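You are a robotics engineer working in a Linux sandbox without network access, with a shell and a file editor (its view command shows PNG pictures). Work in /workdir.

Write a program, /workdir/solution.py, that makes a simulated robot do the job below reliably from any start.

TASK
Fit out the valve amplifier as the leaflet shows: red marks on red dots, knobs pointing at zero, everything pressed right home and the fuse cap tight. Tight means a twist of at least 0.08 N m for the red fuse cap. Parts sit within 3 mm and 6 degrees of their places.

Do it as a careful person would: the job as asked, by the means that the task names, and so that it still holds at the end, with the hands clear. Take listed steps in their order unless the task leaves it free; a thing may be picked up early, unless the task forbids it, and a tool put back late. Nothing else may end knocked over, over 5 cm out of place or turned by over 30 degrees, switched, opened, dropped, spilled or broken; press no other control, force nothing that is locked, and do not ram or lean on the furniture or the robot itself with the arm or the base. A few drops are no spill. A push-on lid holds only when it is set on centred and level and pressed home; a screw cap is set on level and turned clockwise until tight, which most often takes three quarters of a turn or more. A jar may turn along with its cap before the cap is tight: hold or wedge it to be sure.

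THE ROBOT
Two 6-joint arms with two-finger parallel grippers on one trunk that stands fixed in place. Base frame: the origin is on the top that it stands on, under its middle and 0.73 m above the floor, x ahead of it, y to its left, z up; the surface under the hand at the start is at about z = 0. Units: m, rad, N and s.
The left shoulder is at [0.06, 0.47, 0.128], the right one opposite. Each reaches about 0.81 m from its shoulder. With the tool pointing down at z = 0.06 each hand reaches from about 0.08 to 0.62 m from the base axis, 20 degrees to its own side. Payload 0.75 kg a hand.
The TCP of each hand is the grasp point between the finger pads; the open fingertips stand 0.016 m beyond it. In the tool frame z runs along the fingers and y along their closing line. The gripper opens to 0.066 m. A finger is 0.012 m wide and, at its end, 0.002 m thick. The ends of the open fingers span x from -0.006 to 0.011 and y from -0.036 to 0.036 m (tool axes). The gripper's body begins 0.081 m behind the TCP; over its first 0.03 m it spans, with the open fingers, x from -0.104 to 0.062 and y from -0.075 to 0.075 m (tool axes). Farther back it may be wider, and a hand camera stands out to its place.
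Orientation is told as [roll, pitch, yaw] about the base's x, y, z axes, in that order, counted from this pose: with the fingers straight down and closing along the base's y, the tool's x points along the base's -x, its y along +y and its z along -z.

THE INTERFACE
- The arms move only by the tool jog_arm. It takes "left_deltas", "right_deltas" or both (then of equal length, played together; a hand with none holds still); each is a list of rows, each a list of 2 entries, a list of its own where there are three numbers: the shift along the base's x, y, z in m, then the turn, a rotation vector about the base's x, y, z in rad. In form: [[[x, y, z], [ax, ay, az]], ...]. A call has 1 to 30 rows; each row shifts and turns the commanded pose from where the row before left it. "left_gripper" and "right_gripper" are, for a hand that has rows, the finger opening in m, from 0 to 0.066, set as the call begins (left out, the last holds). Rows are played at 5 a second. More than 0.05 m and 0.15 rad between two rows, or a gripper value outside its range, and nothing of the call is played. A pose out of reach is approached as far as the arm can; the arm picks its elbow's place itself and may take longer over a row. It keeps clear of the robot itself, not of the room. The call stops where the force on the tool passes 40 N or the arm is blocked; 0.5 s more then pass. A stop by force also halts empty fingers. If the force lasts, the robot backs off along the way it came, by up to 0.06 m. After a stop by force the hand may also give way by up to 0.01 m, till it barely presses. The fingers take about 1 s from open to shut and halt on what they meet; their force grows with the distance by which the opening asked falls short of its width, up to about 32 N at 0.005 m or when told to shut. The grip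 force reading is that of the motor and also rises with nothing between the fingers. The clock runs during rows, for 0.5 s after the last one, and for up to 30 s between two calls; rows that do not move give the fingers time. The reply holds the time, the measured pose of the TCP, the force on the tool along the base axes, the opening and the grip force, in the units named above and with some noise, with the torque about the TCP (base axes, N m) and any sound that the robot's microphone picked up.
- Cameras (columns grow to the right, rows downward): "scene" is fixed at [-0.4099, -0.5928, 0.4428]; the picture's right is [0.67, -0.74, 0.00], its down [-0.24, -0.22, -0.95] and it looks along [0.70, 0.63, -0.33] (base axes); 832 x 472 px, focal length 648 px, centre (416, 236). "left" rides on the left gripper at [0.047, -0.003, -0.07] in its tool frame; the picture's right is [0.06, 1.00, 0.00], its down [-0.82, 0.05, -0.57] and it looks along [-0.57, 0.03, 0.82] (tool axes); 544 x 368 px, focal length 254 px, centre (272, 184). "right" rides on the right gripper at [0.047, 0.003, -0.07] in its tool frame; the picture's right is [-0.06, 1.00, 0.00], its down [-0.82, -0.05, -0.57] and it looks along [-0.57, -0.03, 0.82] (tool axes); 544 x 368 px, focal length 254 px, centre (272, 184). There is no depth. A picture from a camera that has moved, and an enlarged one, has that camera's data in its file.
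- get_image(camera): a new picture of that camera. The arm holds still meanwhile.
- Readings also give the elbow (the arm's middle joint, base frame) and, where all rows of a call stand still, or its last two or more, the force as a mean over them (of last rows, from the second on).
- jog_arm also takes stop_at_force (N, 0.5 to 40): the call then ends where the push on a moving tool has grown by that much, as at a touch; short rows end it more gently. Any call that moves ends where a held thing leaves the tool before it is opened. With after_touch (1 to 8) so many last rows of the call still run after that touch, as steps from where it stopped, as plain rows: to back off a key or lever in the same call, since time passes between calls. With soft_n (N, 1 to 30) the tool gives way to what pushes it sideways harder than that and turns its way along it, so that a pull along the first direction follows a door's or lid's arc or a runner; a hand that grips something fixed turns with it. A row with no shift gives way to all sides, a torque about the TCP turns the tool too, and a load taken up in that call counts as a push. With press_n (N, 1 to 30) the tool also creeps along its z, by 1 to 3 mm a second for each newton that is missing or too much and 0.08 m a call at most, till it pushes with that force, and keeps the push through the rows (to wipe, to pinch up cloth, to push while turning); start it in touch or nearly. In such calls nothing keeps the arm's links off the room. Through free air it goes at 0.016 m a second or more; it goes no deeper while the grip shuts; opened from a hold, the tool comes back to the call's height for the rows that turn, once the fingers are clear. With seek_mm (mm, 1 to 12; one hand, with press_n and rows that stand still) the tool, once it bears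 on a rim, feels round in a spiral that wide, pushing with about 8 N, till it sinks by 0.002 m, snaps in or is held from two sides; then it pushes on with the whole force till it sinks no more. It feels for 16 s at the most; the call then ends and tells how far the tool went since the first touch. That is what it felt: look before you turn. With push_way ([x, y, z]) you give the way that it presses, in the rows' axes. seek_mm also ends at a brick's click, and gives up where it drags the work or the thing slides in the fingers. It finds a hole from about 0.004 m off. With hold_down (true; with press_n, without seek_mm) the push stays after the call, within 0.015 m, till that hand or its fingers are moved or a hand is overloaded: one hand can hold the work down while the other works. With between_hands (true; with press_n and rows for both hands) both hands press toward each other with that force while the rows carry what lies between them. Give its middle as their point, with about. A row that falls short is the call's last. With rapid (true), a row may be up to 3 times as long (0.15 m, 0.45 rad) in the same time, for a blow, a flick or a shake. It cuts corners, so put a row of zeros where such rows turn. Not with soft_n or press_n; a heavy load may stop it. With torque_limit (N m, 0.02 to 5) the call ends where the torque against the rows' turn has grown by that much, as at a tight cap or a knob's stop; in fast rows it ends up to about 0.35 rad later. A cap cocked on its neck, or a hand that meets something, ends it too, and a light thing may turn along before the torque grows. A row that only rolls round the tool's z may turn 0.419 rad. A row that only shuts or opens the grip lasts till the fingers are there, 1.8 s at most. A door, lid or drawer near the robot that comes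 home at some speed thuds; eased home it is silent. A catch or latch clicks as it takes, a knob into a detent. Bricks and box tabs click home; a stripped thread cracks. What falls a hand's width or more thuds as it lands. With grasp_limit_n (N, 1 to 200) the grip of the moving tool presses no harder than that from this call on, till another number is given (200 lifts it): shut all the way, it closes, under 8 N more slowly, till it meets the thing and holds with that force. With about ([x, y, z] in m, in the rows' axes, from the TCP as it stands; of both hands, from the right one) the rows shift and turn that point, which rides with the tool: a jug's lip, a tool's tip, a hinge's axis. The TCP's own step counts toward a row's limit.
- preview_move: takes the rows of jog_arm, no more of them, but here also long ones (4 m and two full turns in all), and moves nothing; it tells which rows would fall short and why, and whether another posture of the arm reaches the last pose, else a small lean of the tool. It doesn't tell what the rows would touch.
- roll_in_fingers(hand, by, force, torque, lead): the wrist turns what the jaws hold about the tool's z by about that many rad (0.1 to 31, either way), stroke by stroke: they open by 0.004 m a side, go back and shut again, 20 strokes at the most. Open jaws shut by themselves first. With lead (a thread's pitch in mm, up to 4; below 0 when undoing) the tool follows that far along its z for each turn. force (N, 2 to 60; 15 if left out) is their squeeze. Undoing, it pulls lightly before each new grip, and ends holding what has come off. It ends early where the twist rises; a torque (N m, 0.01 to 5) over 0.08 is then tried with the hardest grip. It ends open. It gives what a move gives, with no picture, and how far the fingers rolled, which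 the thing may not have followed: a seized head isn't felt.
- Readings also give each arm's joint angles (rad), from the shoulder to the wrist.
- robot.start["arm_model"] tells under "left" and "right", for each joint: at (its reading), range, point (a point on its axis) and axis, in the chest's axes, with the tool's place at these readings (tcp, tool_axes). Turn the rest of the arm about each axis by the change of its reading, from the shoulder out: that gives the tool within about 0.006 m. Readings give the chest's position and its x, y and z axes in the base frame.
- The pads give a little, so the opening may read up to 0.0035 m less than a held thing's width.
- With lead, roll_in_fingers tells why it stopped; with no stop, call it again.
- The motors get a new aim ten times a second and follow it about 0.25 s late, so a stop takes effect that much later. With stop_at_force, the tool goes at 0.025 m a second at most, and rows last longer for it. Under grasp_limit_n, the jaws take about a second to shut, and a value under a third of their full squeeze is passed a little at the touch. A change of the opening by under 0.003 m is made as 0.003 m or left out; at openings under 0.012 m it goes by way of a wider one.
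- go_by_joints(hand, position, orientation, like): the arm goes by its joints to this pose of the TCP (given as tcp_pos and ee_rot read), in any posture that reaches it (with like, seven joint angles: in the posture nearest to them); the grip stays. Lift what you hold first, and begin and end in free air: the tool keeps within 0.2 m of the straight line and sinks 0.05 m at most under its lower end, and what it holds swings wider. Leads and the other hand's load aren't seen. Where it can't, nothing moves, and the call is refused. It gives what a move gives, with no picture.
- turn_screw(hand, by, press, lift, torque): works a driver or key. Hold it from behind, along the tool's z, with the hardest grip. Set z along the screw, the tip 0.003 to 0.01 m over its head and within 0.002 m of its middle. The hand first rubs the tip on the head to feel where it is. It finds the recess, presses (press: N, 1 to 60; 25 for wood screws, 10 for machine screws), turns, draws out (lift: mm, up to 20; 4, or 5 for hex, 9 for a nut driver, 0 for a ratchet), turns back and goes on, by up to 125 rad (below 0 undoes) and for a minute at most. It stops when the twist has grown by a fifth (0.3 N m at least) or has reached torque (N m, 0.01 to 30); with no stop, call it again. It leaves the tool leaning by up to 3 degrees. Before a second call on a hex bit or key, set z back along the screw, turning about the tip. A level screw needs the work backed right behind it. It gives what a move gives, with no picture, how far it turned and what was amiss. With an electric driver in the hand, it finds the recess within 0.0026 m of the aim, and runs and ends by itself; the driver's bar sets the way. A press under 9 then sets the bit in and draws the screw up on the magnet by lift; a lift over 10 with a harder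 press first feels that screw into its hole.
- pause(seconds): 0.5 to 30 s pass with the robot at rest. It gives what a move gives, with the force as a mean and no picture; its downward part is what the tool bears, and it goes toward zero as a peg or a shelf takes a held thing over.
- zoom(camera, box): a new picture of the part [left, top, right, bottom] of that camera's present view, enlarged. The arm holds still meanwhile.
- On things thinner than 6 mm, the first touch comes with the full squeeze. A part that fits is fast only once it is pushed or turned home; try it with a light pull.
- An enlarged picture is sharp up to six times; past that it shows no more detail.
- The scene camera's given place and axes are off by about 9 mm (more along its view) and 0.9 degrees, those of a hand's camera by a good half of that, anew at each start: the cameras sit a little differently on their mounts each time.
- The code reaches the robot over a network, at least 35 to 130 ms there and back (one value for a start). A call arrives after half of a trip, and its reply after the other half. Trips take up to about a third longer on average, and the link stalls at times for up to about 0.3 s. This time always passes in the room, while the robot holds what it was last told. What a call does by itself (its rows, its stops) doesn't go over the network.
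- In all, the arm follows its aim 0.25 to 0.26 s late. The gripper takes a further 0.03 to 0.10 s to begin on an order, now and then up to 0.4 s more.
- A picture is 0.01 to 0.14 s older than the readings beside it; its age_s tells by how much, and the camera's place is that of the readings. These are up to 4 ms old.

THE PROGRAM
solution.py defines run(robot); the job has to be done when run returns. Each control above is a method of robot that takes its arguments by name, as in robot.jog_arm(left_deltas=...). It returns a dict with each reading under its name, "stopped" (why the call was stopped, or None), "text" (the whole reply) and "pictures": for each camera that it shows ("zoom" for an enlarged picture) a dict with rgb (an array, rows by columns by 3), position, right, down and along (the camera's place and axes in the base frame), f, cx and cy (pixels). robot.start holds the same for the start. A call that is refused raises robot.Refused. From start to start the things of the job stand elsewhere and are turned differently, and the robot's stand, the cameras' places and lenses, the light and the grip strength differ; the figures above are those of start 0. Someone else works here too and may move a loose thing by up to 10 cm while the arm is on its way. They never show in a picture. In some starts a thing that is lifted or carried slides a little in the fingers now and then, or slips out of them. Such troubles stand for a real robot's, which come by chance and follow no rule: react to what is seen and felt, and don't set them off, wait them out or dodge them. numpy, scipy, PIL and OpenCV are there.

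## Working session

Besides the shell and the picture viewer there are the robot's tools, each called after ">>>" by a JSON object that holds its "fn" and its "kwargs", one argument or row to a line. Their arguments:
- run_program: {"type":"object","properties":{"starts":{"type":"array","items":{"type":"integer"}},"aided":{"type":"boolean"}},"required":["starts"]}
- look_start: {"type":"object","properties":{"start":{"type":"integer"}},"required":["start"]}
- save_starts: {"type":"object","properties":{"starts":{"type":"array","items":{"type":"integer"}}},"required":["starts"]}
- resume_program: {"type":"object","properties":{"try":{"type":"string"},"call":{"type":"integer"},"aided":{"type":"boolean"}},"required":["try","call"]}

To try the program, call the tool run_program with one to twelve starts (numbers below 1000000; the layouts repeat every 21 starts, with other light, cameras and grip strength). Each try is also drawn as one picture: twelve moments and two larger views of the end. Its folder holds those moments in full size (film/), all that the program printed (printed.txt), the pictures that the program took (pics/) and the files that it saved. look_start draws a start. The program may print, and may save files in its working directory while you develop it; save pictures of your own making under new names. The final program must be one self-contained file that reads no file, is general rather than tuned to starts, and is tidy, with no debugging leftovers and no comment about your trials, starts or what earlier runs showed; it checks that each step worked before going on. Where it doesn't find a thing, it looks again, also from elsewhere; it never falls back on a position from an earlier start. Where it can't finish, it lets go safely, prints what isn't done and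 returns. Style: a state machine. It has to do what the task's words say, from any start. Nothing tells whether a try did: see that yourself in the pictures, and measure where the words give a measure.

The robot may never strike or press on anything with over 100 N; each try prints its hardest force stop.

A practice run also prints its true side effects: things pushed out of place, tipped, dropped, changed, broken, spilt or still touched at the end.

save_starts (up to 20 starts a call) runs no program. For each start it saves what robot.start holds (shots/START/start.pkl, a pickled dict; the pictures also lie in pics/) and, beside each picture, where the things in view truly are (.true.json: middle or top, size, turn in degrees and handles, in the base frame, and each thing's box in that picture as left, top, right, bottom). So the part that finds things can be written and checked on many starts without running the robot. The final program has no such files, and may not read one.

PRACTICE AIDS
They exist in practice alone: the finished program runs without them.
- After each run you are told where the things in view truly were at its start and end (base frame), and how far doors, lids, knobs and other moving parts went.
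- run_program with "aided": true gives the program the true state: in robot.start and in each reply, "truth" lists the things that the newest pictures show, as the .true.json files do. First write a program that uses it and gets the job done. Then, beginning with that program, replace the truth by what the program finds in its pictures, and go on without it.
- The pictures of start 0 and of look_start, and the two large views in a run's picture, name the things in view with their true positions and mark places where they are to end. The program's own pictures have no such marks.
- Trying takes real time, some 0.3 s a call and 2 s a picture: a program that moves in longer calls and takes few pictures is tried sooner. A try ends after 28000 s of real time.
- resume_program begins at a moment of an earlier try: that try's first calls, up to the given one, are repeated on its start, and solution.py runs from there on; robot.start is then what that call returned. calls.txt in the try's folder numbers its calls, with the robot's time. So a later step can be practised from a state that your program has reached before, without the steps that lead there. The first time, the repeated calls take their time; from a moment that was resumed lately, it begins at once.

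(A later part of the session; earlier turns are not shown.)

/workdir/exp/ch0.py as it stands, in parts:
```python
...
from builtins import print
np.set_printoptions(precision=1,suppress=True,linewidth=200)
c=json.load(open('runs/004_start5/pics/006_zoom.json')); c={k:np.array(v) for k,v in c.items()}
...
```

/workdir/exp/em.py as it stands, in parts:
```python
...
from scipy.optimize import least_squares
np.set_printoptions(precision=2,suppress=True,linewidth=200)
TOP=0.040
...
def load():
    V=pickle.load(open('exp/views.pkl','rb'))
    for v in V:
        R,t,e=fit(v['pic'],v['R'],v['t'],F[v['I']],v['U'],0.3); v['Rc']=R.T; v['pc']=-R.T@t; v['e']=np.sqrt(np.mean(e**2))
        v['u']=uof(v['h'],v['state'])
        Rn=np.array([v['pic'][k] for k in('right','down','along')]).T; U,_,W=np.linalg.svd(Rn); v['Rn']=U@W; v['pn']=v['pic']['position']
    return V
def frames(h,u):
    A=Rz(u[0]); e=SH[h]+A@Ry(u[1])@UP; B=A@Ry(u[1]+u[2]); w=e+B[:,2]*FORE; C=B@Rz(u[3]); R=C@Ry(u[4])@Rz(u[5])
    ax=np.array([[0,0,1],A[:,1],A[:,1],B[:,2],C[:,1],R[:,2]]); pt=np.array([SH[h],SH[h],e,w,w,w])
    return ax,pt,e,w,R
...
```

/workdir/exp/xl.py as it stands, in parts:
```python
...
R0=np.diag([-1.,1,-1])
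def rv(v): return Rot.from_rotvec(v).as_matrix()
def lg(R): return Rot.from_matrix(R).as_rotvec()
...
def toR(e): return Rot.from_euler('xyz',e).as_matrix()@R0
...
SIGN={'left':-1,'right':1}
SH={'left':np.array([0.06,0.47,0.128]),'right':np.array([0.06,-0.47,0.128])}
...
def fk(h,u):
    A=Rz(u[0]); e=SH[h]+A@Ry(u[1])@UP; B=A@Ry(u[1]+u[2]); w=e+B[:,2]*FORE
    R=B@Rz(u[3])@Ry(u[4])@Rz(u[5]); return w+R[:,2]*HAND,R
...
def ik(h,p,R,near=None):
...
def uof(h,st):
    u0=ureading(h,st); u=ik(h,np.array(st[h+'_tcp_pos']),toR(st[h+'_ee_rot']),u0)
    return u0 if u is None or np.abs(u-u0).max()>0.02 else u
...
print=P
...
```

View /workdir/v/a.png

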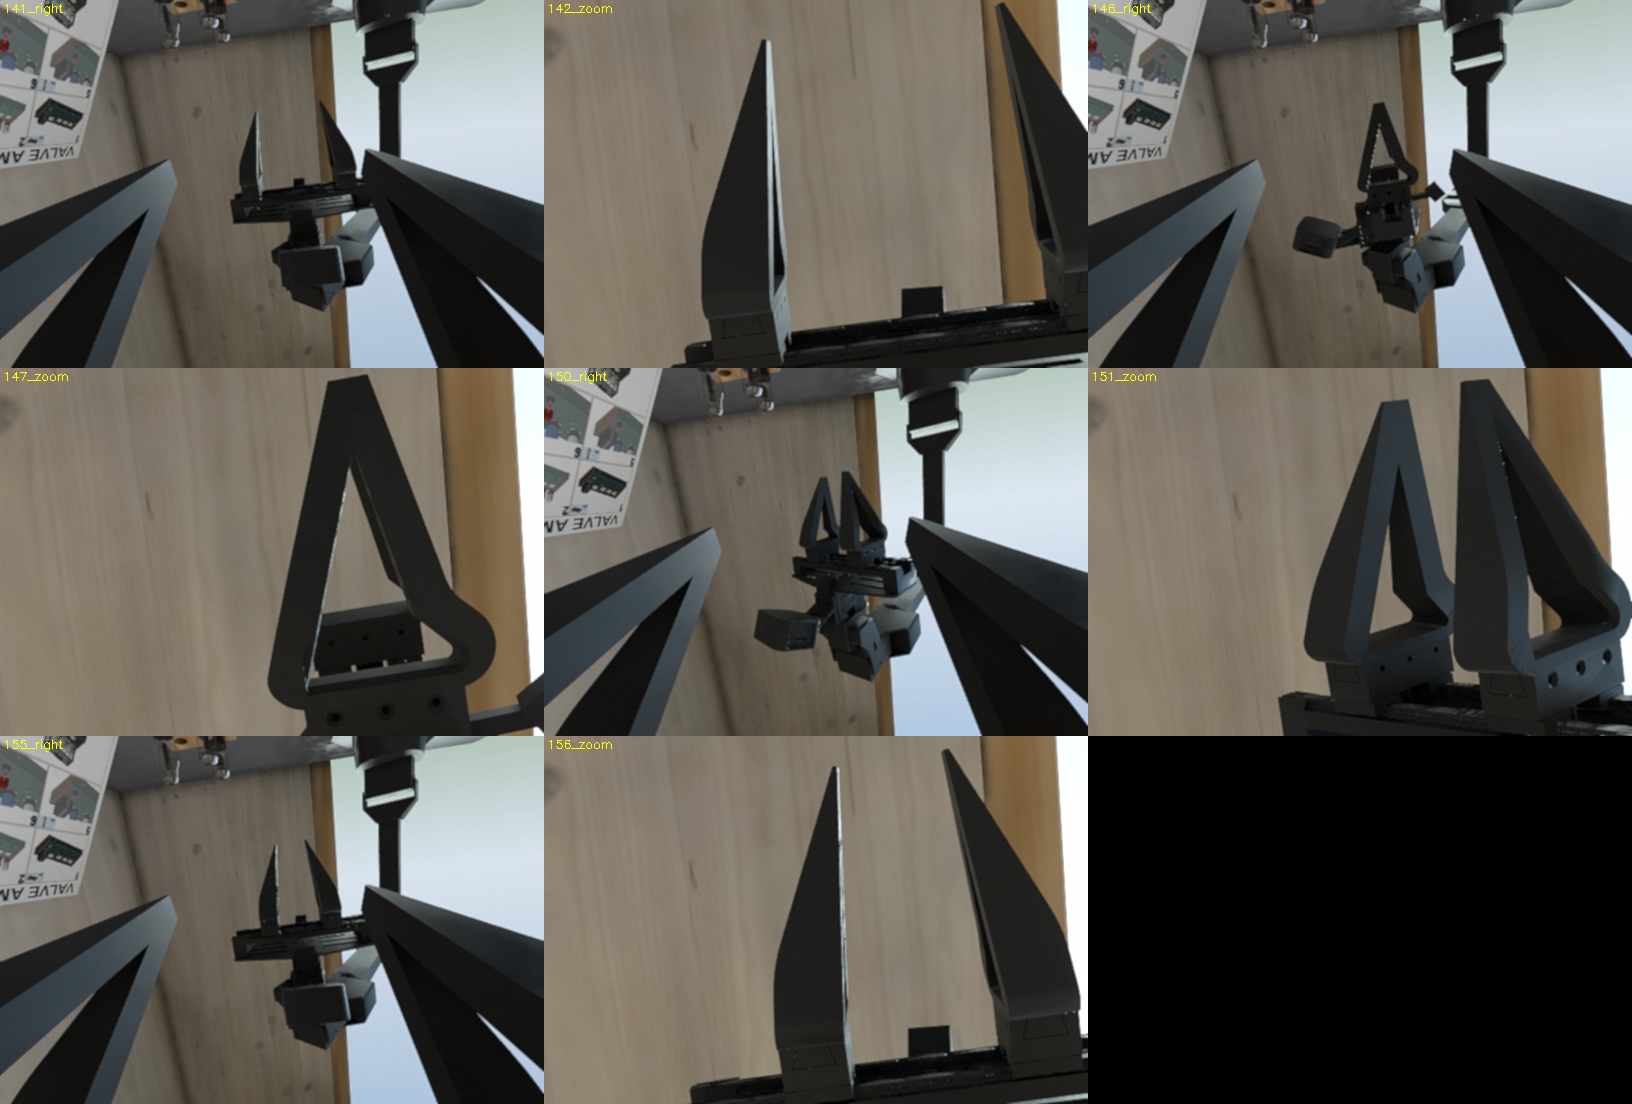

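```bash
cd /workdir; cat > exp/fr.py <<'E'
from em import *
for s in(5,9):
  jl=pickle.load(open(f'runs/007_start{s}/jl.pkl','rb'))
  for h in SIGN:
    D=[]
    for hh,tag,uc,st in jl:
        if hh!=h: continue
        u=uof(h,st); ax,pt,e,w,R=frames(h,u); p=np.array(st[h+'_tcp_pos'])
        t=np.array([a@(np.cross(p-q,st[h+'_wrist_force'])+st[h+'_moment']) for a,q in zip(ax,pt)])
        J=np.array([np.r_[np.cross(a,p-q),a] for a,q in zip(ax,pt)]).T
        D.append((tag,uc,u,t,J))
    E=np.array([d[2]-d[1] for d in D]); T=np.array([d[3] for d in D])
    # unknown: constant cartesian offset(6) + compliance per joint
    def res(x): return (E-T*x[:6]-np.array([np.linalg.solve(d[4],x[6:]) for d in D])).ravel()
    x=least_squares(res,np.zeros(12)).x; r=res(x).reshape(-1,6)
    E2=E-np.array([np.linalg.solve(d[4],x[6:]) for d in D])
    print(s,h,'kp',1/x[:6],'off',x[6:]*1000,'res',r.std(0)*1000)
    # play operator fit
    UC=np.array([d[1] for d in D])-(E2-E); U=np.array([d[2] for d in D])
    out=[]
    for j in range(6):
        idx=[i for i in range(1,len(D)) if D[i][0]=='step']
        def f(p): return np.array([np.clip(U[i-1,j],UC[i,j]+p[1]-p[0],UC[i,j]+p[1]+p[0])-U[i,j] for i in idx])
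        o=least_squares(f,[0.008,0]); out.append([*(o.x*1000),o.fun.std()*1000])
    print('   band,bias,res',np.round(out,1).tolist())
    if s==5 and h=='left':
        for i in range(3,22): print(D[i][0],(UC[i]-UC[i-1])*1000,(U[i]-U[i-1])*1000,E2[i]*1000)
E
sed -i 's/precision=2/precision=1/' exp/em.py; python3 exp/fr.py; sed -i 's/precision=1/precision=2/' exp/em.py
```

```text
5 left kp [241.9 134.3 191.6 107.7 799.9  27.1] off [ 0.8  1.  -1.8 -0.6  3.4 -3.6] res [5.1 7.4 7.2 5.6 6.7 3.7]
   band,bias,res [[4.7, 0.2, 2.6], [9.6, 7.4, 3.2], [8.5, 2.4, 5.7], [6.2, -3.5, 4.1], [4.0, -0.2, 5.8], [3.6, -2.5, 2.8]]
step [  6.1  -2.   -6.  -12.4 -29.8  12.1] [ -1.6   1.9 -10.1 -14.9 -25.7  11.2] [ -3.1   0.    2.9  -3.4  10.  -12.2]
still [ 0. -0. -0. -0.  0.  0.] [ 0.5 -0.3 -0.2 -0.7 -1.3  0.8] [ -2.7  -0.3   2.7  -4.1   8.7 -11.4]
step [  2.  -12.    6.  -11.9   6.1  -2. ] [  1.4   1.7  -1.9 -11.4   3.7   1.6] [-3.2 13.3 -5.2 -3.6  6.4 -7.8]
step [  2.  -11.9  30.   30.4  29.8 -12. ] [  5.  -12.8  23.8  17.7  24.6   0.1] [ -0.3  12.5 -11.4 -16.3   1.2   4.3]
step [-11.8 -12.1 -11.9 -30.4 -29.8 -29.8] [ -4.3  -9.9   1.5 -15.9 -20.6 -32.3] [ 7.3 14.6  2.  -1.8 10.4  1.9]
step [ 12.2 -12.1  12.1   1.6  -5.9  -1.8] [  0.7 -15.5   3.6  -4.4 -16.   -2.1] [-4.2 11.2 -6.5 -7.8  0.2  1.5]
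step [  6.4 -30.2 -11.8  11.6   5.9   6.2] [  5.  -29.3  -1.   14.    6.7  -0.8] [-5.6 12.1  4.4 -5.4  1.  -5.5]
still [-0. -0.  0.  0.  0. -0.] [ 2.2  0.4 -4.1 -0.6  4.2  0.9] [-3.4 12.5  0.3 -6.1  5.1 -4.6]
step [ 2.   6.   6.  29.9 -6.2 12. ] [ 3.6 -1.2  1.1 25.  -7.3 13.9] [ -1.9   5.3  -4.6 -11.    4.   -2.7]
step [-11.9   5.8 -29.9 -12.3  -2.    2. ] [ -3.9   1.6 -23.   -1.2   0.1   0.6] [ 6.2  1.1  2.3 -0.   6.1 -4.1]
step [-12.   -6.    6.1 -30.    6.3  30. ] [-12.1  -1.5   2.2 -29.9   3.   25.7] [ 6.   5.6 -1.7  0.1  2.8 -8.5]
step [ -1.7 -30.   30.1   5.9   6.1   2.2] [ -0.1 -24.7  22.7  -1.2   4.    2.7] [ 7.6 10.9 -9.  -7.   0.7 -8. ]
step [ 1.9 -2.  -2.  -1.5 29.9 29.9] [ 1.1 -1.5  2.1 -1.1 37.8 33. ] [ 6.8 11.4 -4.9 -6.6  8.6 -4.8]
still [-0.  0.  0.  0.  0. -0.] [ 0.5 -0.2 -0.2 -0.9  1.2  2.2] [ 7.3 11.2 -5.  -7.5  9.8 -2.6]
step [-11.8 -12.1 -11.8 -12.3   6.1 -29.9] [ -9.1 -10.3  -6.3  -9.2   1.2 -27. ] [10.  13.1  0.5 -4.5  4.9  0.3]
step [  2.1  11.9 -12.   29.9  11.8   2. ] [-0.6 -1.1 -6.5 22.3  4.2  0.1] [  7.4   0.    6.  -12.1  -2.7  -1.6]
step [-30.    5.8   6.1  30.   -6.4 -30. ] [-27.4   3.5  -0.7  31.4   1.4 -24.5] [  9.9  -2.3  -0.8 -10.7   5.1   3.9]
step [-11.6 -30.2 -11.8  -2.7 -29.9  -1.8] [-13.9 -15.  -10.2   1.4 -22.8  -8. ] [ 7.7 13.   0.9 -6.6 12.3 -2.4]
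step [  2.2   1.9 -11.9  -6.6 -29.9  -5.9] [ -0.1  -4.4 -12.2  -4.9 -28.7  -3.2] [ 5.3  6.7  0.6 -4.8 13.4  0.3]
5 right kp [304.1 236.1 205.8  65.4 864.5 697.6] off [-0.8  3.2 -2.1 -1.1  7.8 12.3] res [ 6.1  9.5  6.3 14.7  4.1 11.4]
   band,bias,res [[6.5, -6.3, 3.5], [10.3, 3.5, 5.5], [8.1, 0.8, 4.3], [11.7, -2.6, 10.6], [1.9, -4.0, 3.6], [8.3, 2.4, 9.7]]
9 left kp [ 165.7  219.2  240.5  128.6 1073.1   18.4] off [-0.1  2.3  0.4 -5.3  5.2 -9.5] res [5.9 6.9 8.7 6.9 7.8 6.8]
   band,bias,res [[5.4, 0.3, 4.2], [7.5, 7.4, 3.6], [12.4, 3.3, 6.8], [6.0, -3.9, 5.3], [4.3, 1.3, 7.4], [5.0, -3.9, 4.4]]
9 right kp [ 232.5  508.2  211.5   60.6 1349.5   31. ] off [-0.4  1.3  1.1  9.8 27.3 10.4] res [ 6.1 10.6  7.5 11.3  7.7  9.6]
   band,bias,res [[6.0, -3.0, 3.4], [12.7, 0.0, 6.9], [8.8, -0.4, 4.5], [8.9, -3.4, 8.1], [6.2, -3.3, 5.3], [7.0, -2.9, 8.2]]
```

```bash
cd /workdir; cat > /tmp/a.py <<'E'
import sys; sys.path.insert(0,'/workdir/exp')
from em import *
np.set_printoptions(precision=1,suppress=True,linewidth=200)
jl=pickle.load(open('runs/007_start9/jl.pkl','rb'))
pv=None
for h,tag,u,st in jl:
    if h!='right': continue
    p,R=fk(h,u); um=uof(h,st); ax,pt,e,w,_=frames(h,um); pp=np.array(st[h+'_tcp_pos'])
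    t=np.array([a@(np.cross(pp-q,st[h+'_wrist_force'])+st[h+'_moment']) for a,q in zip(ax,pt)])
    print(tag[:4],(pp-p)*1000,lg(toR(st[h+'_ee_rot'])@R.T)*1000,'|',(um-u)*1000,'|',np.round(t*10,0).astype(int), '' if pv is None else np.round((u-pv)*1000).astype(int)); pv=u
E
python3 /tmp/a.py | head -48
```

```text
star [ 0.  0. -0.] [ 0. -0. -0.] | [0. 0. 0. 0. 0. 0.] | [ 2 -1 -1  1  0  0] 
park [ 1.4  1.1 10.8] [17.1 -0.9  2.4] | [-15.1  12.6 -44.5  19.4  28.7 -11.9] | [  1  -3 -11   2  -3   1] [ -789 -1063   994     0   -96  -931]
base [ 0.5 -6.1  4.5] [ 3.   6.8 -2.9] | [-24.   -5.2 -10.2  12.   24.3 -13. ] | [ 1  4 17 -3 10 -1] [ 450  300 -200  300 -300  300]
step [ 1.7 -4.2  2. ] [ 7.2 17.5 -5.2] | [-26.4   2.9  -8.6  21.4  20.6 -12.5] | [-1  6 16 -3  7  0] [ 12  -6  -6 -12   6   2]
stil [ 1.7 -4.2  2.5] [ 7.8 15.6 -5.2] | [-25.9   2.1  -9.3  20.7  20.2 -12.3] | [-1  5 14 -3  7 -1] [0 0 0 0 0 0]
step [ 2.3 -1.4 -0.7] [-0.8 18.4  0.6] | [-16.7  12.6 -10.6  14.9  17.3 -10.3] | [-5 13 15 -6  4 -1] [ -6 -30 -12  -6  -6  30]
step [ 1.6 -0.1 -0.2] [-0.8 26.2 -8.8] | [-11.2  15.3 -15.6  12.9  21.2   7.4] | [-4  9  8 -3  1  1] [ -6  -6  -6   2  -6 -30]
step [2.6 0.4 2.9] [  6.   10.4 -12.4] | [ -8.4  10.3 -18.    7.9  10.6  10.2] | [ 1  3 -2  1 -4  1] [ -2  -6   2   6  12 -12]
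step [-1.   1.5  0.6] [ 7.1 23.4  2.5] | [ -6.7   9.7 -11.2  20.1  17.9   0.8] | [ 1  7  2  2 -3  1] [-30  -6  -6 -12 -12  -2]
step [-0.5  1.9  3.4] [11.6 15.   0.8] | [ -5.6   8.2 -17.4  18.4  15.6   2.3] | [ -1  -1 -13   2  -8   1] [ -2  -2   6 -30  -6 -12]
stil [-0.6  1.6  3.6] [ 9.9 13.6  2.1] | [ -5.4   7.7 -17.9  16.9  16.7   1. ] | [  1   2 -12   3  -9   1] [0 0 0 0 0 0]
step [ 0.3  1.8 -0.8] [ 7.2 14.4 15. ] | [ -9.2  10.   -5.8  22.2   9.  -18.4] | [ 2 11  8  0 -1 -1] [-30 -12 -12 -30  30  30]
step [ 1.2  0.9 -1.7] [ 3.2 17.8  8.6] | [-11.3  12.5  -6.4  19.1  11.  -13.4] | [ 2 10 14 -2  4 -1] [  2  -6 -30   6   6  12]
step [ 2.1 -3.  11.4] [ 14.1 -17.   -4.1] | [-16.3  -3.9 -29.9   7.5  14.4  -7.5] | [-2 -7 -9 -1 -3 -1] [ 6 30 30 30 12 -2]
step [ 1.3 -2.1  9.3] [ 18.8 -11.9  -3.3] | [-16.3  -5.4 -20.6  14.1   8.6  -8.1] | [ -1 -10 -13   0  -3  -1] [-2  6 -2  6  6  2]
step [ 2.6 -1.3 -0.3] [ 4.3 18.7 -1.6] | [-19.8  12.5 -10.6  18.9  15.  -10.3] | [-2 12 12 -3  0  0] [  6 -30 -12 -12  12  30]
stil [ 2.3 -1.5  0.7] [ 6.5 17.  -1.1] | [-20.9  10.8 -11.7  20.5  15.7 -11.4] | [-4  8 10 -4  2  0] [0 0 0 0 0 0]
step [-0.3 -0.7  1.8] [ 9.7 11.8 10.5] | [-15.9   4.2  -8.8  23.1  14.7 -18.4] | [ 2  5 14  0  7  0] [-30   6 -12 -30  12   6]
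step [ 2.   0.5 -0.9] [ 4.1 18.4 -3.5] | [-10.9  13.1  -8.9  14.3  10.3  -0.7] | [ 2 11 13  0  2  1] [ -6 -30  -6   6  30 -30]
step [1.6 0.1 6.6] [10.5  1.6  3.1] | [-11.8   8.8 -27.5  14.5  17.3  -7.2] | [  1  -2 -13   2  -7   0] [-12  -2  30  12  -6   2]
step [1.4 0.8 3.8] [ 7.9  6.3 10.3] | [-10.9  11.4 -21.1  16.6  15.4 -13.8] | [ 1  1  0  1 -2  0] [-12  -2  -6  -2  30  30]
step [-0.   1.4 12.4] [ 21.5 -11.    7.1] | [ -7.7   1.4 -38.2  17.8  19.1  -5.9] | [-1 -6 -8  1 -2  0] [-12  12  30  -6  30  -6]
stil [ 0.1  0.9 10.9] [20.  -7.2  6.8] | [-10.1   2.1 -34.2  18.8  19.1  -7.9] | [ 0 -6 -8  1 -2  0] [0 0 0 0 0 0]
step [ 1.1 -1.4 11.1] [24.1 -7.6  1.7] | [-21.9  -1.1 -31.3  23.8  18.2 -14.2] | [ -3  -9 -10  -1  -1  -1] [ 12  12   2 -12  -2  12]
step [ 0.5 -1.6 10.2] [14.5 -7.3 -3.3] | [-13.2  -2.8 -28.8  11.2  19.3  -3.3] | [ -4  -7 -10  -2  -2  -1] [ 30   6  30   2 -30  30]
step [ 1.5 -0.5  4.1] [ 9.2 12.  -0.8] | [-16.5   9.6 -21.1  18.1  18.9  -8.1] | [-3  4 -1 -2 -2  0] [ 30 -30  -6 -30 -12  12]
step [ 1.7 -1.3  2. ] [ 0.8 16.5  0.6] | [-16.5  12.8 -19.   14.2  22.3  -9.9] | [-4  8  3 -4 -2 -1] [  2 -12  -2   2 -30   2]
step [ 0.1 -0.1 -0.3] [ 2.4 19.8  3.3] | [-11.6   9.7  -8.8  16.7  16.8  -7.4] | [ 2 10  9  0  1  0] [ -6  -2 -30  12  -6  -2]
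stil [ 0.3 -0.1  0.7] [ 4.7 16.   3.9] | [-12.4   8.5 -10.2  17.3  15.2  -9. ] | [ 6  9 13  2  4  0] [0 0 0 0 0 0]
step [1.8 0.4 6. ] [ 8.  -5.6  7.5] | [ -8.    6.5 -23.    9.3  10.8 -11.5] | [ 0  1 -9  0 -7 -1] [-30   2  12  30  30   6]
base [-2.5  0.1 -4.5] [11.8 47.4 12.5] | [-11.7   9.9 -21.2  57.7  37.  -42. ] | [-1 11 26  4 17  1] [ -14  658 -494 -632 -500 -910]
step [ 1.1 -4.  -1.9] [ 5.1 31.2 10.9] | [-18.8   8.8 -20.8  45.9  24.  -45.2] | [-5  8 18  1 12 -1] [ 12   6  -6 -12  30  12]
stil [ 1.1 -3.8 -1.8] [ 5.  31.3 13.9] | [-19.3   8.5 -20.7  48.2  23.  -48.9] | [-7  5 13 -1  9 -1] [0 0 0 0 0 0]
step [-0.6 -5.5 -1. ] [ 5.  33.2  9.6] | [-19.7   1.8 -14.3  46.7  25.4 -46.4] | [-3  1  8  0  7  0] [  2  30  -6 -12   2   2]
step [-0.4 -3.1 -2.8] [ 2.4 41.  13.5] | [-16.8   9.3 -23.1  53.2  33.2 -52. ] | [-3  5 13  0  9 -1] [ 30  -2   6  -2 -30  12]
step [-2.2  3.6  3.4] [ 8.5 28.  25.8] | [ -4.5   6.5 -33.7  52.   32.1 -52.6] | [  8 -16 -14   0  -5   0] [-12   6  12  -6  -6   6]
step [  2.4   4.3 -13.3] [-0.6 56.4 18.6] | [ -8.3  36.5 -35.5  56.   34.6 -49. ] | [ 5  2 -5  1 -6  0] [-12 -30   2 -12  -6  -2]
step [ 2.4  4.8 -7.7] [ 8.5 38.3 16.8] | [ -5.8  28.1 -32.8  46.9  23.4 -37.7] | [ 11   2 -21   1 -19   1] [-30  -6  12   2  30 -12]
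stil [ 2.2  4.3 -7.9] [ 6.6 39.  16.8] | [ -6.2  27.4 -31.3  46.1  24.  -38.6] | [ 10  -4 -26   0 -20   1] [0 0 0 0 0 0]
step [-1.   4.2  4.5] [14.5 14.2 11.5] | [ -0.    5.8 -30.1  31.9  23.8 -24.5] | [  5 -12 -11   0  -5   1] [ -6  30  30  30  30 -30]
step [-0.8 -2.7 -1. ] [10.2 36.9  1.6] | [-14.2   9.4 -25.7  43.3  35.1 -34.7] | [-3  6 21  2 14  1] [12 12 -6 -2 12 -2]
step [  0.8   1.3 -12.4] [-0.1 57.   3.3] | [ -8.5  33.3 -31.   42.2  40.5 -31.9] | [ 2 10  0  2 -4  1] [ -6 -30   6  -2  -6 -30]
step [ 0.1 -0.5 -5.6] [ 8.9 47.5  9.8] | [-14.2  19.6 -30.   52.6  35.6 -44.8] | [-1  9 13  3  6  1] [  6  12  -2 -12   2  -6]
step [-0.6 -0.2  4.3] [18.5 28.3  8.3] | [-12.2   6.1 -36.   50.3  34.5 -41.5] | [-2 -6 -8 -1 -3  1] [ -2  12  12 -12  -6 -30]
stil [-0.6 -0.2  4. ] [16.6 29.  10.3] | [-12.1   6.4 -35.6  50.2  34.4 -44. ] | [ 0 -8 -8  0 -3  1] [0 0 0 0 0 0]
step [-2.7  1.3 -1.8] [ 2.1 41.3 16.8] | [ -5.7  10.1 -26.2  44.5  37.9 -47.1] | [-5  6 25  2 17  0] [ -6   6 -12 -12  -2   2]
step [-2.6  1.9 -1.2] [ 7.8 39.3  8.1] | [ -4.2  11.8 -30.1  41.9  41.4 -33.7] | [-4  7 26  3 17  0] [ -6   2 -12  30  -2 -30]
step [ 1.8  1.9 -0.7] [12.3 35.6  8. ] | [ -9.2  23.6 -47.5  45.7  40.6 -39.2] | [ -3  -1 -14  -2 -11   1] [-30 -12  30   6   6  -6]
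```

```bash
cd /workdir; cat > exp/fr.py <<'E'
from em import *
np.set_printoptions(precision=1,suppress=True,linewidth=200)
g=np.array([0,0,-1.])
def tau(h,u):
    ax,pt,e,w,R=frames(h,u); B=(w-e)/FORE
    ms=[(SH[h]+(e-SH[h])*0.7,0.8,1),(e+B*0.1,0.32,2),(e+B*0.24,0.41,3),(w+R[:,2]*0.045,0.12,4),(w+R[:,2]*0.11-R[:,0]*0.02,0.45,5)]
    return np.array([sum(m*9.8*ax[j]@np.cross(p-pt[j],g) for p,m,k in ms if k>=j) for j in range(6)])
for s in(5,9):
  jl=pickle.load(open(f'runs/007_start{s}/jl.pkl','rb'))
  for h in SIGN:
    D=[]
    for hh,tag,uc,st in jl:
        if hh!=h: continue
        u=uof(h,st); ax,pt,e,w,R=frames(h,u); p=np.array(st[h+'_tcp_pos'])
        t=np.array([a@(np.cross(p-q,st[h+'_wrist_force'])+st[h+'_moment']) for a,q in zip(ax,pt)])
        D.append((tag,uc,u,t,tau(h,u)))
    Rs=fk(h,D[0][1])[1]; dR=Rs.T@R0
    U=np.array([d[2] for d in D]); T=np.array([d[3] for d in D]); G=np.array([d[4] for d in D])
    def uc(x): return np.array([ik(h,fk(h,d[1])[0]+x[:3],fk(h,d[1])[1]@dR@rv(x[3:6]),d[1]) for d in D])
    def res(x): return np.r_[(U-uc(x)-T*x[6:12]-G*x[12:18]).ravel(),x[3:6]*3,x[6:]*0.01]
    x=least_squares(res,np.zeros(18)).x; r=res(x)[:6*len(D)].reshape(-1,6)
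    print(s,h,'off',x[:6]*1000,'c_fric',x[6:12]*1000,'c_grav',x[12:]*1000,'res',r.std(0)*1000)
    UC=uc(x)+G*x[12:]
    out=[]
    for j in range(6):
        idx=[i for i in range(1,len(D)) if D[i][0]=='step']
        def f(p): return np.array([np.clip(U[i-1,j],UC[i,j]+p[1]-p[0],UC[i,j]+p[1]+p[0])-U[i,j] for i in idx])
        o=least_squares(f,[0.008,0]); out.append([*(o.x*1000),o.fun.std()*1000])
    print('   band,bias,res',np.round(out,1).tolist())
    if s==9 and h=='right':
        for i in list(range(3,12))+list(range(31,42)): print(D[i][0],(UC[i]-UC[i-1])*1000,(U[i]-U[i-1])*1000,(U[i]-UC[i])*1000,G[i])
E
python3 exp/fr.py
```

```text
5 left off [ 1.  -0.3  6.6 -0.5 -0.7  0.3] c_fric [ 6.7  5.3  5.3 10.7  1.1 43.2] c_grav [   0.     2.1    5.9   11.5   -7.2 -186.2] res [4.3 7.  3.5 3.6 4.7 3.6]
   band,bias,res [[4.8, 0.3, 1.5], [9.9, 1.6, 2.5], [7.1, 1.1, 3.0], [3.4, -0.3, 3.1], [3.8, -0.4, 3.9], [3.6, 0.5, 2.8]]
5 right off [ 2.   0.6  6.6  2.1 -1.2 -4.9] c_fric [ 7.2  5.5  5.   2.3  0.6 63.1] c_grav [-0.   2.3  5.4 16.2 -2.5  1.8] res [4.6 8.3 4.9 3.9 3.4 3.8]
   band,bias,res [[6.1, 0.3, 1.8], [10.1, -0.2, 3.0], [8.3, 0.2, 3.3], [3.3, -0.8, 2.6], [1.6, 0.1, 3.2], [4.9, -0.8, 3.3]]
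9 left off [ 0.6  0.8  8.8  0.3 -1.8  0.4] c_fric [ 5.5  2.3  4.2 11.4  1.1 61.3] c_grav [   0.     1.6    7.3   11.2  -11.4 -315.1] res [5.1 6.4 5.3 4.6 4.1 6.3]
   band,bias,res [[4.2, 0.9, 3.1], [7.7, 0.8, 3.5], [8.6, 1.2, 3.6], [3.2, -0.1, 3.8], [2.2, -0.2, 3.9], [4.8, 0.4, 4.6]]
9 right off [ 0.5 -0.9 12.4  0.1 -0.7 -5.2] c_fric [ 6.3  3.9  4.7  2.   0.9 75.1] c_grav [  0.    2.6   5.3  10.5  -9.1 -30.2] res [5.7 7.9 6.2 4.3 4.5 4.8]
   band,bias,res [[5.7, 0.4, 2.7], [9.4, 0.1, 3.3], [9.0, 0.3, 4.3], [3.3, -1.2, 3.7], [3.3, -0.7, 3.0], [7.4, 0.3, 4.1]]
step [ 11.8  -5.6  -6.5 -11.8   6.1   1.5] [ 9.6  2.1 -4.5 -2.6  2.3  2.5] [-13.1   1.2   5.4   6.    4.6  -9.2] [ 0.   2.6  3.2 -0.1  0.2  0. ]
still [ 0. -0.  0.  0. -0.  0.] [ 0.4 -0.8 -0.7 -0.7 -0.5  0.2] [-12.6   0.3   4.7   5.2   4.2  -9. ] [ 0.   2.6  3.2 -0.1  0.2  0. ]
step [ -6.2 -28.8 -13.2  -5.8  -6.8  29.7] [  3.2 -19.5 -13.4 -11.8  -8.8  32. ] [-3.2  9.7  4.5 -0.7  2.1 -6.7] [ 0.   2.4  3.2 -0.1  0.3  0. ]
step [ -6.6  -5.3  -6.5   3.   -5.7 -30.7] [ -0.5  -3.3 -10.9   0.   -2.1 -12.3] [ 2.9 11.7  0.2 -3.7  5.7 11.7] [ 0.   2.4  3.2 -0.1  0.3  0. ]
step [ -2.3  -5.9   1.7   6.3  12.3 -11.9] [  0.8 -11.1  -0.4   1.    1.4  -9.3] [ 6.   6.6 -1.9 -9.1 -5.2 14.4] [ 0.   2.4  3.1 -0.1  0.3  0. ]
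step [-30.2  -5.5  -6.5 -11.6 -12.1  -2.8] [-28.3  -6.6   0.8   0.2  -4.7 -11.3] [7.9 5.5 5.4 2.7 2.3 5.9] [ 0.   2.3  3.1 -0.1  0.3  0. ]
step [ -2.4  -2.1   5.8 -29.3  -5.7 -13.5] [ -0.9  -3.5  -0.2 -31.7  -8.3 -10.5] [ 9.4  4.  -0.7  0.3 -0.3  8.9] [ 0.   2.3  3.2 -0.1  0.3  0. ]
still [ 0. -0. -0.  0. -0.  0.] [ 0.2 -0.5 -0.6 -1.5  1.1 -1.4] [ 9.6  3.5 -1.2 -1.3  0.8  7.5] [ 0.   2.3  3.2 -0.1  0.3  0. ]
step [-30.1 -11.5 -13.2 -30.1  29.9  29.5] [-33.8  -9.7   0.1 -24.7  22.2  10.6] [  5.9   5.3  12.1   4.2  -6.8 -11.4] [ 0.   2.2  3.1 -0.1  0.3  0. ]
step [ 12.1   5.8  -5.8 -13.4  29.4  13.1] [  4.9   4.9  -5.7 -23.8  17.    8.8] [ -6.  -11.1  14.8  -1.8  -9.2  -0.3] [ 0.   5.8  3.3  0.1  0.4 -0.1]
still [ 0. -0.  0. -0. -0.  0.] [-0.4 -0.3  0.1  2.3 -1.  -3.7] [ -6.4 -11.4  14.9   0.5 -10.3  -4.1] [ 0.   5.8  3.3  0.1  0.4 -0.1]
step [  2.3  29.1  -4.4 -12.3   1.4   2. ] [  1.6  23.4   0.5 -13.5   4.5   4.5] [ -7.1 -17.1  19.8  -0.7  -7.2  -1.6] [ 0.   5.9  3.3  0.1  0.4 -0.1]
step [ 30.   -2.4   6.9  -0.4 -30.7  10.5] [ 32.8   5.5  -2.9   4.6 -22.3   6.4] [-4.3 -9.2 10.   4.3  1.3 -5.7] [ 0.   5.9  3.3  0.1  0.4 -0.1]
step [-11.9   5.1  13.4  -5.9  -6.7   5.7] [ 0.3  3.1  1.4 -7.3 -7.1  5.4] [  8.  -11.2  -2.    2.9   0.9  -5.9] [ 0.   6.   3.3  0.1  0.4 -0.1]
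step [-12.2 -28.5  -0.3 -10.6  -5.6  -3.4] [-15.7   0.1   0.2  -7.9  -3.5   1.6] [ 4.5 17.4 -1.5  5.6  2.9 -0.9] [ 0.   6.   3.3  0.1  0.4 -0.1]
step [-30.   -6.3  11.9   0.2  30.4 -10.4] [-27.6 -14.4  14.7  -7.1  18.9  -0.7] [ 6.9  9.3  1.3 -1.8 -8.6  8.8] [ 0.   5.9  3.3  0.1  0.4 -0.1]
still [ 0. -0. -0.  0.  0.  0.] [-0.4 -0.8  1.5 -0.8  0.5 -0.9] [ 6.5  8.5  2.8 -2.6 -8.1  8. ] [ 0.   5.9  3.3  0.1  0.4 -0.1]
step [ -5.8  27.6  33.7  26.6  30.6 -26.6] [  0.2   8.5  31.2  15.8  29.8 -15.9] [ 12.5 -10.6   0.3 -13.4  -8.9  18.7] [ 0.   5.9  3.3  0.1  0.3 -0.1]
step [12.1 11.8 -5.7 -2.7 12.1 -1.4] [ -2.2  15.5  -1.6   9.4  23.4 -12.2] [-1.8 -6.9  4.3 -1.2  2.4  7.9] [ 0.   6.   3.3  0.1  0.3 -0. ]
step [ -6.2 -28.4   3.3  -1.   -4.4 -31. ] [ -0.2  -6.1   0.7  -3.1  -0.6 -27.2] [ 4.2 15.4  1.8 -3.3  6.2 11.7] [ 0.   5.9  3.3  0.1  0.3 -0. ]
```

```bash
cd /workdir; ls -la . exp src 2>/dev/null; cat exp/xl.py
```

```text
.:
total 44
drwxr-xr-x  8 agent agent 4096 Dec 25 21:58 .
drwxr-xr-x 22 root  root  4096 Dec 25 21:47 ..
drwxr-xr-x  3 agent agent 4096 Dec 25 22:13 exp
-rw-r--r--  1 agent agent  663 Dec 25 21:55 mont.py
drwxr-xr-x  2 agent agent 4096 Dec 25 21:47 pics
drwxr-xr-x 10 agent agent 4096 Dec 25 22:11 runs
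drwxr-xr-x 42 agent agent 4096 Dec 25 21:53 shots
-rw-r--r--  1 agent agent 1683 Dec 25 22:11 solution.py
drwxr-xr-x  3 agent agent 4096 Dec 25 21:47 start0
drwxr-xr-x  2 agent agent 4096 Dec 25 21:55 v

exp:
total 648
drwxr-xr-x 3 agent agent   4096 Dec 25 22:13 .
drwxr-xr-x 8 agent agent   4096 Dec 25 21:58 ..
drwxr-xr-x 2 agent agent   4096 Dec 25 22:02 __pycache__
-rw-r--r-- 1 agent agent   1651 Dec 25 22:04 ch0.pkl
-rw-r--r-- 1 agent agent   1532 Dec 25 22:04 ch0.py
-rw-r--r-- 1 agent agent   5093 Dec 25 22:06 ch1.py
-rw-r--r-- 1 agent agent   1750 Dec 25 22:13 em.py
-rw-r--r-- 1 agent agent   2071 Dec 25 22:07 em2.py
-rw-r--r-- 1 agent agent   1366 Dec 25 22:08 em3.py
-rw-r--r-- 1 agent agent   1775 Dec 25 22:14 fr.py
-rw-r--r-- 1 agent agent 608844 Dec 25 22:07 views.pkl
-rw-r--r-- 1 agent agent   4954 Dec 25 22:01 xl.py
import numpy as np, time, pickle, json
from scipy.spatial.transform import Rotation as Rot
R0=np.diag([-1.,1,-1])
def rv(v): return Rot.from_rotvec(v).as_matrix()
def lg(R): return Rot.from_matrix(R).as_rotvec()
def Rz(a): return rv([0,0,a])
def Ry(a): return rv([0,a,0])
def Rx(a): return rv([a,0,0])
def toR(e): return Rot.from_euler('xyz',e).as_matrix()@R0
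def tool(az,tilt,spin=0):
    """fingers point toward azimuth az, tilt from straight down"""
    return Rz(az)@Ry(-tilt)@R0@Rz(-spin)
class X:
    def __init__(s,robot):
        s.r=robot; s.last=robot.start; s.cmd={h:s.pose(h) for h in('left','right')}; s.n=0; s.log=[]
    def pose(s,h): return np.array(s.last[h+'_tcp_pos']),toR(s.last[h+'_ee_rot'])
    def call(s,name,**k):
        r=getattr(s.r,name)(**k); s.n+=1
        if 'left_tcp_pos' in r: s.last=r
        s.reply=r
        return r
    def jog(s,h,rows,grip=None,**k):
        k[h+'_deltas']=[[list(map(float,a)),list(map(float,b))] for a,b in rows]
        if grip is not None: k[h+'_gripper']=grip
        p,R=s.cmd[h]
        for a,b in rows: p=p+a; R=rv(b)@R
        s.cmd[h]=(p,R)
        return s.call('jog_arm',**k)
    def rel(s,h,d,w=(0,0,0),step=0.03,still=0,**k):
        d=np.array(d,float);w=np.array(w,float)
        n=int(max(1,np.ceil(np.linalg.norm(d)/step),np.ceil(np.linalg.norm(w)/0.12)))
        rows=[(d/n,w/n)]*n+[(np.zeros(3),np.zeros(3))]*still
        for i in range(0,len(rows),30): r=s.jog(h,rows[i:i+30],**k)
        return r
    def go(s,h,p,R,**k):
        p0,R1=s.pose(h)
        return s.rel(h,np.array(p)-p0,lg(R@R1.T),**k)
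    def show(s,h,tag=''):
        l=s.last
        print(s.n,tag,'t',l['t'],'p',l[h+'_tcp_pos'],'e',l[h+'_ee_rot'],'F',l[h+'_wrist_force'],'M',l[h+'_moment'],'o',l[h+'_opening'],l[h+'_finger_force'],'stop',l['stopped'])
    def pic(s,cam,box=None,tag=None):
        r=s.call('get_image',camera=cam) if box is None else s.call('zoom',camera=cam,box=[int(b) for b in box])
        p=r['pictures'][cam if box is None else 'zoom']
        s.log.append(dict(tag=tag,cam=cam,box=box,pic=p,state={k:v for k,v in s.last.items() if k not in('pictures','text')},truth=r.get('truth')))
        return p
    def save(s): pickle.dump(s.log,open('log.pkl','wb'))
    def truth(s,name):
        return [t for t in s.reply.get('truth',[]) if t['name']==name]

SIGN={'left':-1,'right':1}
SH={'left':np.array([0.06,0.47,0.128]),'right':np.array([0.06,-0.47,0.128])}
UP=np.array([0.0596,0,0.3]); FORE=0.3; HAND=0.1998
LO=np.array([-3.05,-1.81,0.04,-3.05,-1.83,-3.05]); HI=np.array([3.05,1.22,3.10,3.05,2.19,3.05])
def fk(h,u):
    A=Rz(u[0]); e=SH[h]+A@Ry(u[1])@UP; B=A@Ry(u[1]+u[2]); w=e+B[:,2]*FORE
    R=B@Rz(u[3])@Ry(u[4])@Rz(u[5]); return w+R[:,2]*HAND,R
def wrap(a): return (a+np.pi)%(2*np.pi)-np.pi
def ik(h,p,R,near=None):
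    w=p-R[:,2]*HAND-SH[h]; a=np.arctan2(w[1],w[0]); r=np.hypot(w[0],w[1]); L=np.linalg.norm(UP); d=np.hypot(r,w[2])
    c=(d*d-L*L-FORE**2)/(2*L*FORE)
    if abs(c)>1: return None
    b=np.arccos(c); o=np.arctan2(UP[0],UP[2])
    q1=np.arctan2(r,w[2])-np.arctan2(FORE*np.sin(b),L+FORE*np.cos(b))-o; q3=b+o
    M=(Rz(a)@Ry(q1+q3)).T@R
    sols=[]
    for s in(1,-1):
        q5=s*np.arccos(np.clip(M[2,2],-1,1))
        sols.append(np.array([a,q1,q3,np.arctan2(s*M[1,2],s*M[0,2]),q5,np.arctan2(s*M[2,1],-s*M[2,0])]))
    if near is None: return sols[0]
    return min(sols,key=lambda u:np.abs(u-near).sum())
def ok(u,m=0.05): return u is not None and np.all(u>LO+m) and np.all(u<HI-m)
def ureading(h,st):
    q=st[h+'_joint angles']; s=SIGN[h]
    u=np.array([s*q[0],q[1],q[3],s*q[4],q[5],s*q[6]])
    return u
def uof(h,st):
    u0=ureading(h,st); u=ik(h,np.array(st[h+'_tcp_pos']),toR(st[h+'_ee_rot']),u0)
    return u0 if u is None or np.abs(u-u0).max()>0.02 else u
def gou(x,h,u,speed=1.0,**k):
    u0=ik(h,*x.cmd[h],uof(h,x.last))
    n=1
    while True:
        P=[fk(h,u0+(u-u0)*t) for t in np.linspace(0,1,n+1)]; P[0]=x.cmd[h]
        rows=[(b[0]-a[0],lg(b[1]@a[1].T)) for a,b in zip(P,P[1:])]
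        if max(np.linalg.norm(r[0]) for r in rows)<0.045*speed and max(np.linalg.norm(r[1]) for r in rows)<0.14*speed: break
        n+=1
    for i in range(0,len(rows),30): r=x.jog(h,rows[i:i+30],**k)
    return r
def cam_in_tool(h,st):
    p=st['pictures'][h]; Rc=np.array([p['right'],p['down'],p['along']]).T
    R=toR(st[h+'_ee_rot']); U,_,V=np.linalg.svd(R.T@Rc)
    return R.T@(p['position']-np.array(st[h+'_tcp_pos'])),U@V
import builtins
_f=None
def P(*a):
    global _f
    if _f is None: _f=open('log.txt','w')
    builtins.print(*a,file=_f,flush=True)
print=P
def proj(p,P):
    d=np.asarray(P)-p['position']; z=d@p['along']
    return np.stack([p['cx']+p['f']*(d@p['right'])/z,p['cy']+p['f']*(d@p['down'])/z],-1)
def campose(x,h,p,R):
    c,Rc=x.mount[h]; M=R@Rc
    return dict(position=p+R@c,right=M[:,0],down=M[:,1],along=M[:,2],f=254.,cx=272.,cy=184.)
PARK={'left':np.array([-0.15,-0.6,1.9,0,1.7,0]),'right':np.array([0.15,-0.6,1.9,0,1.7,0])}
```

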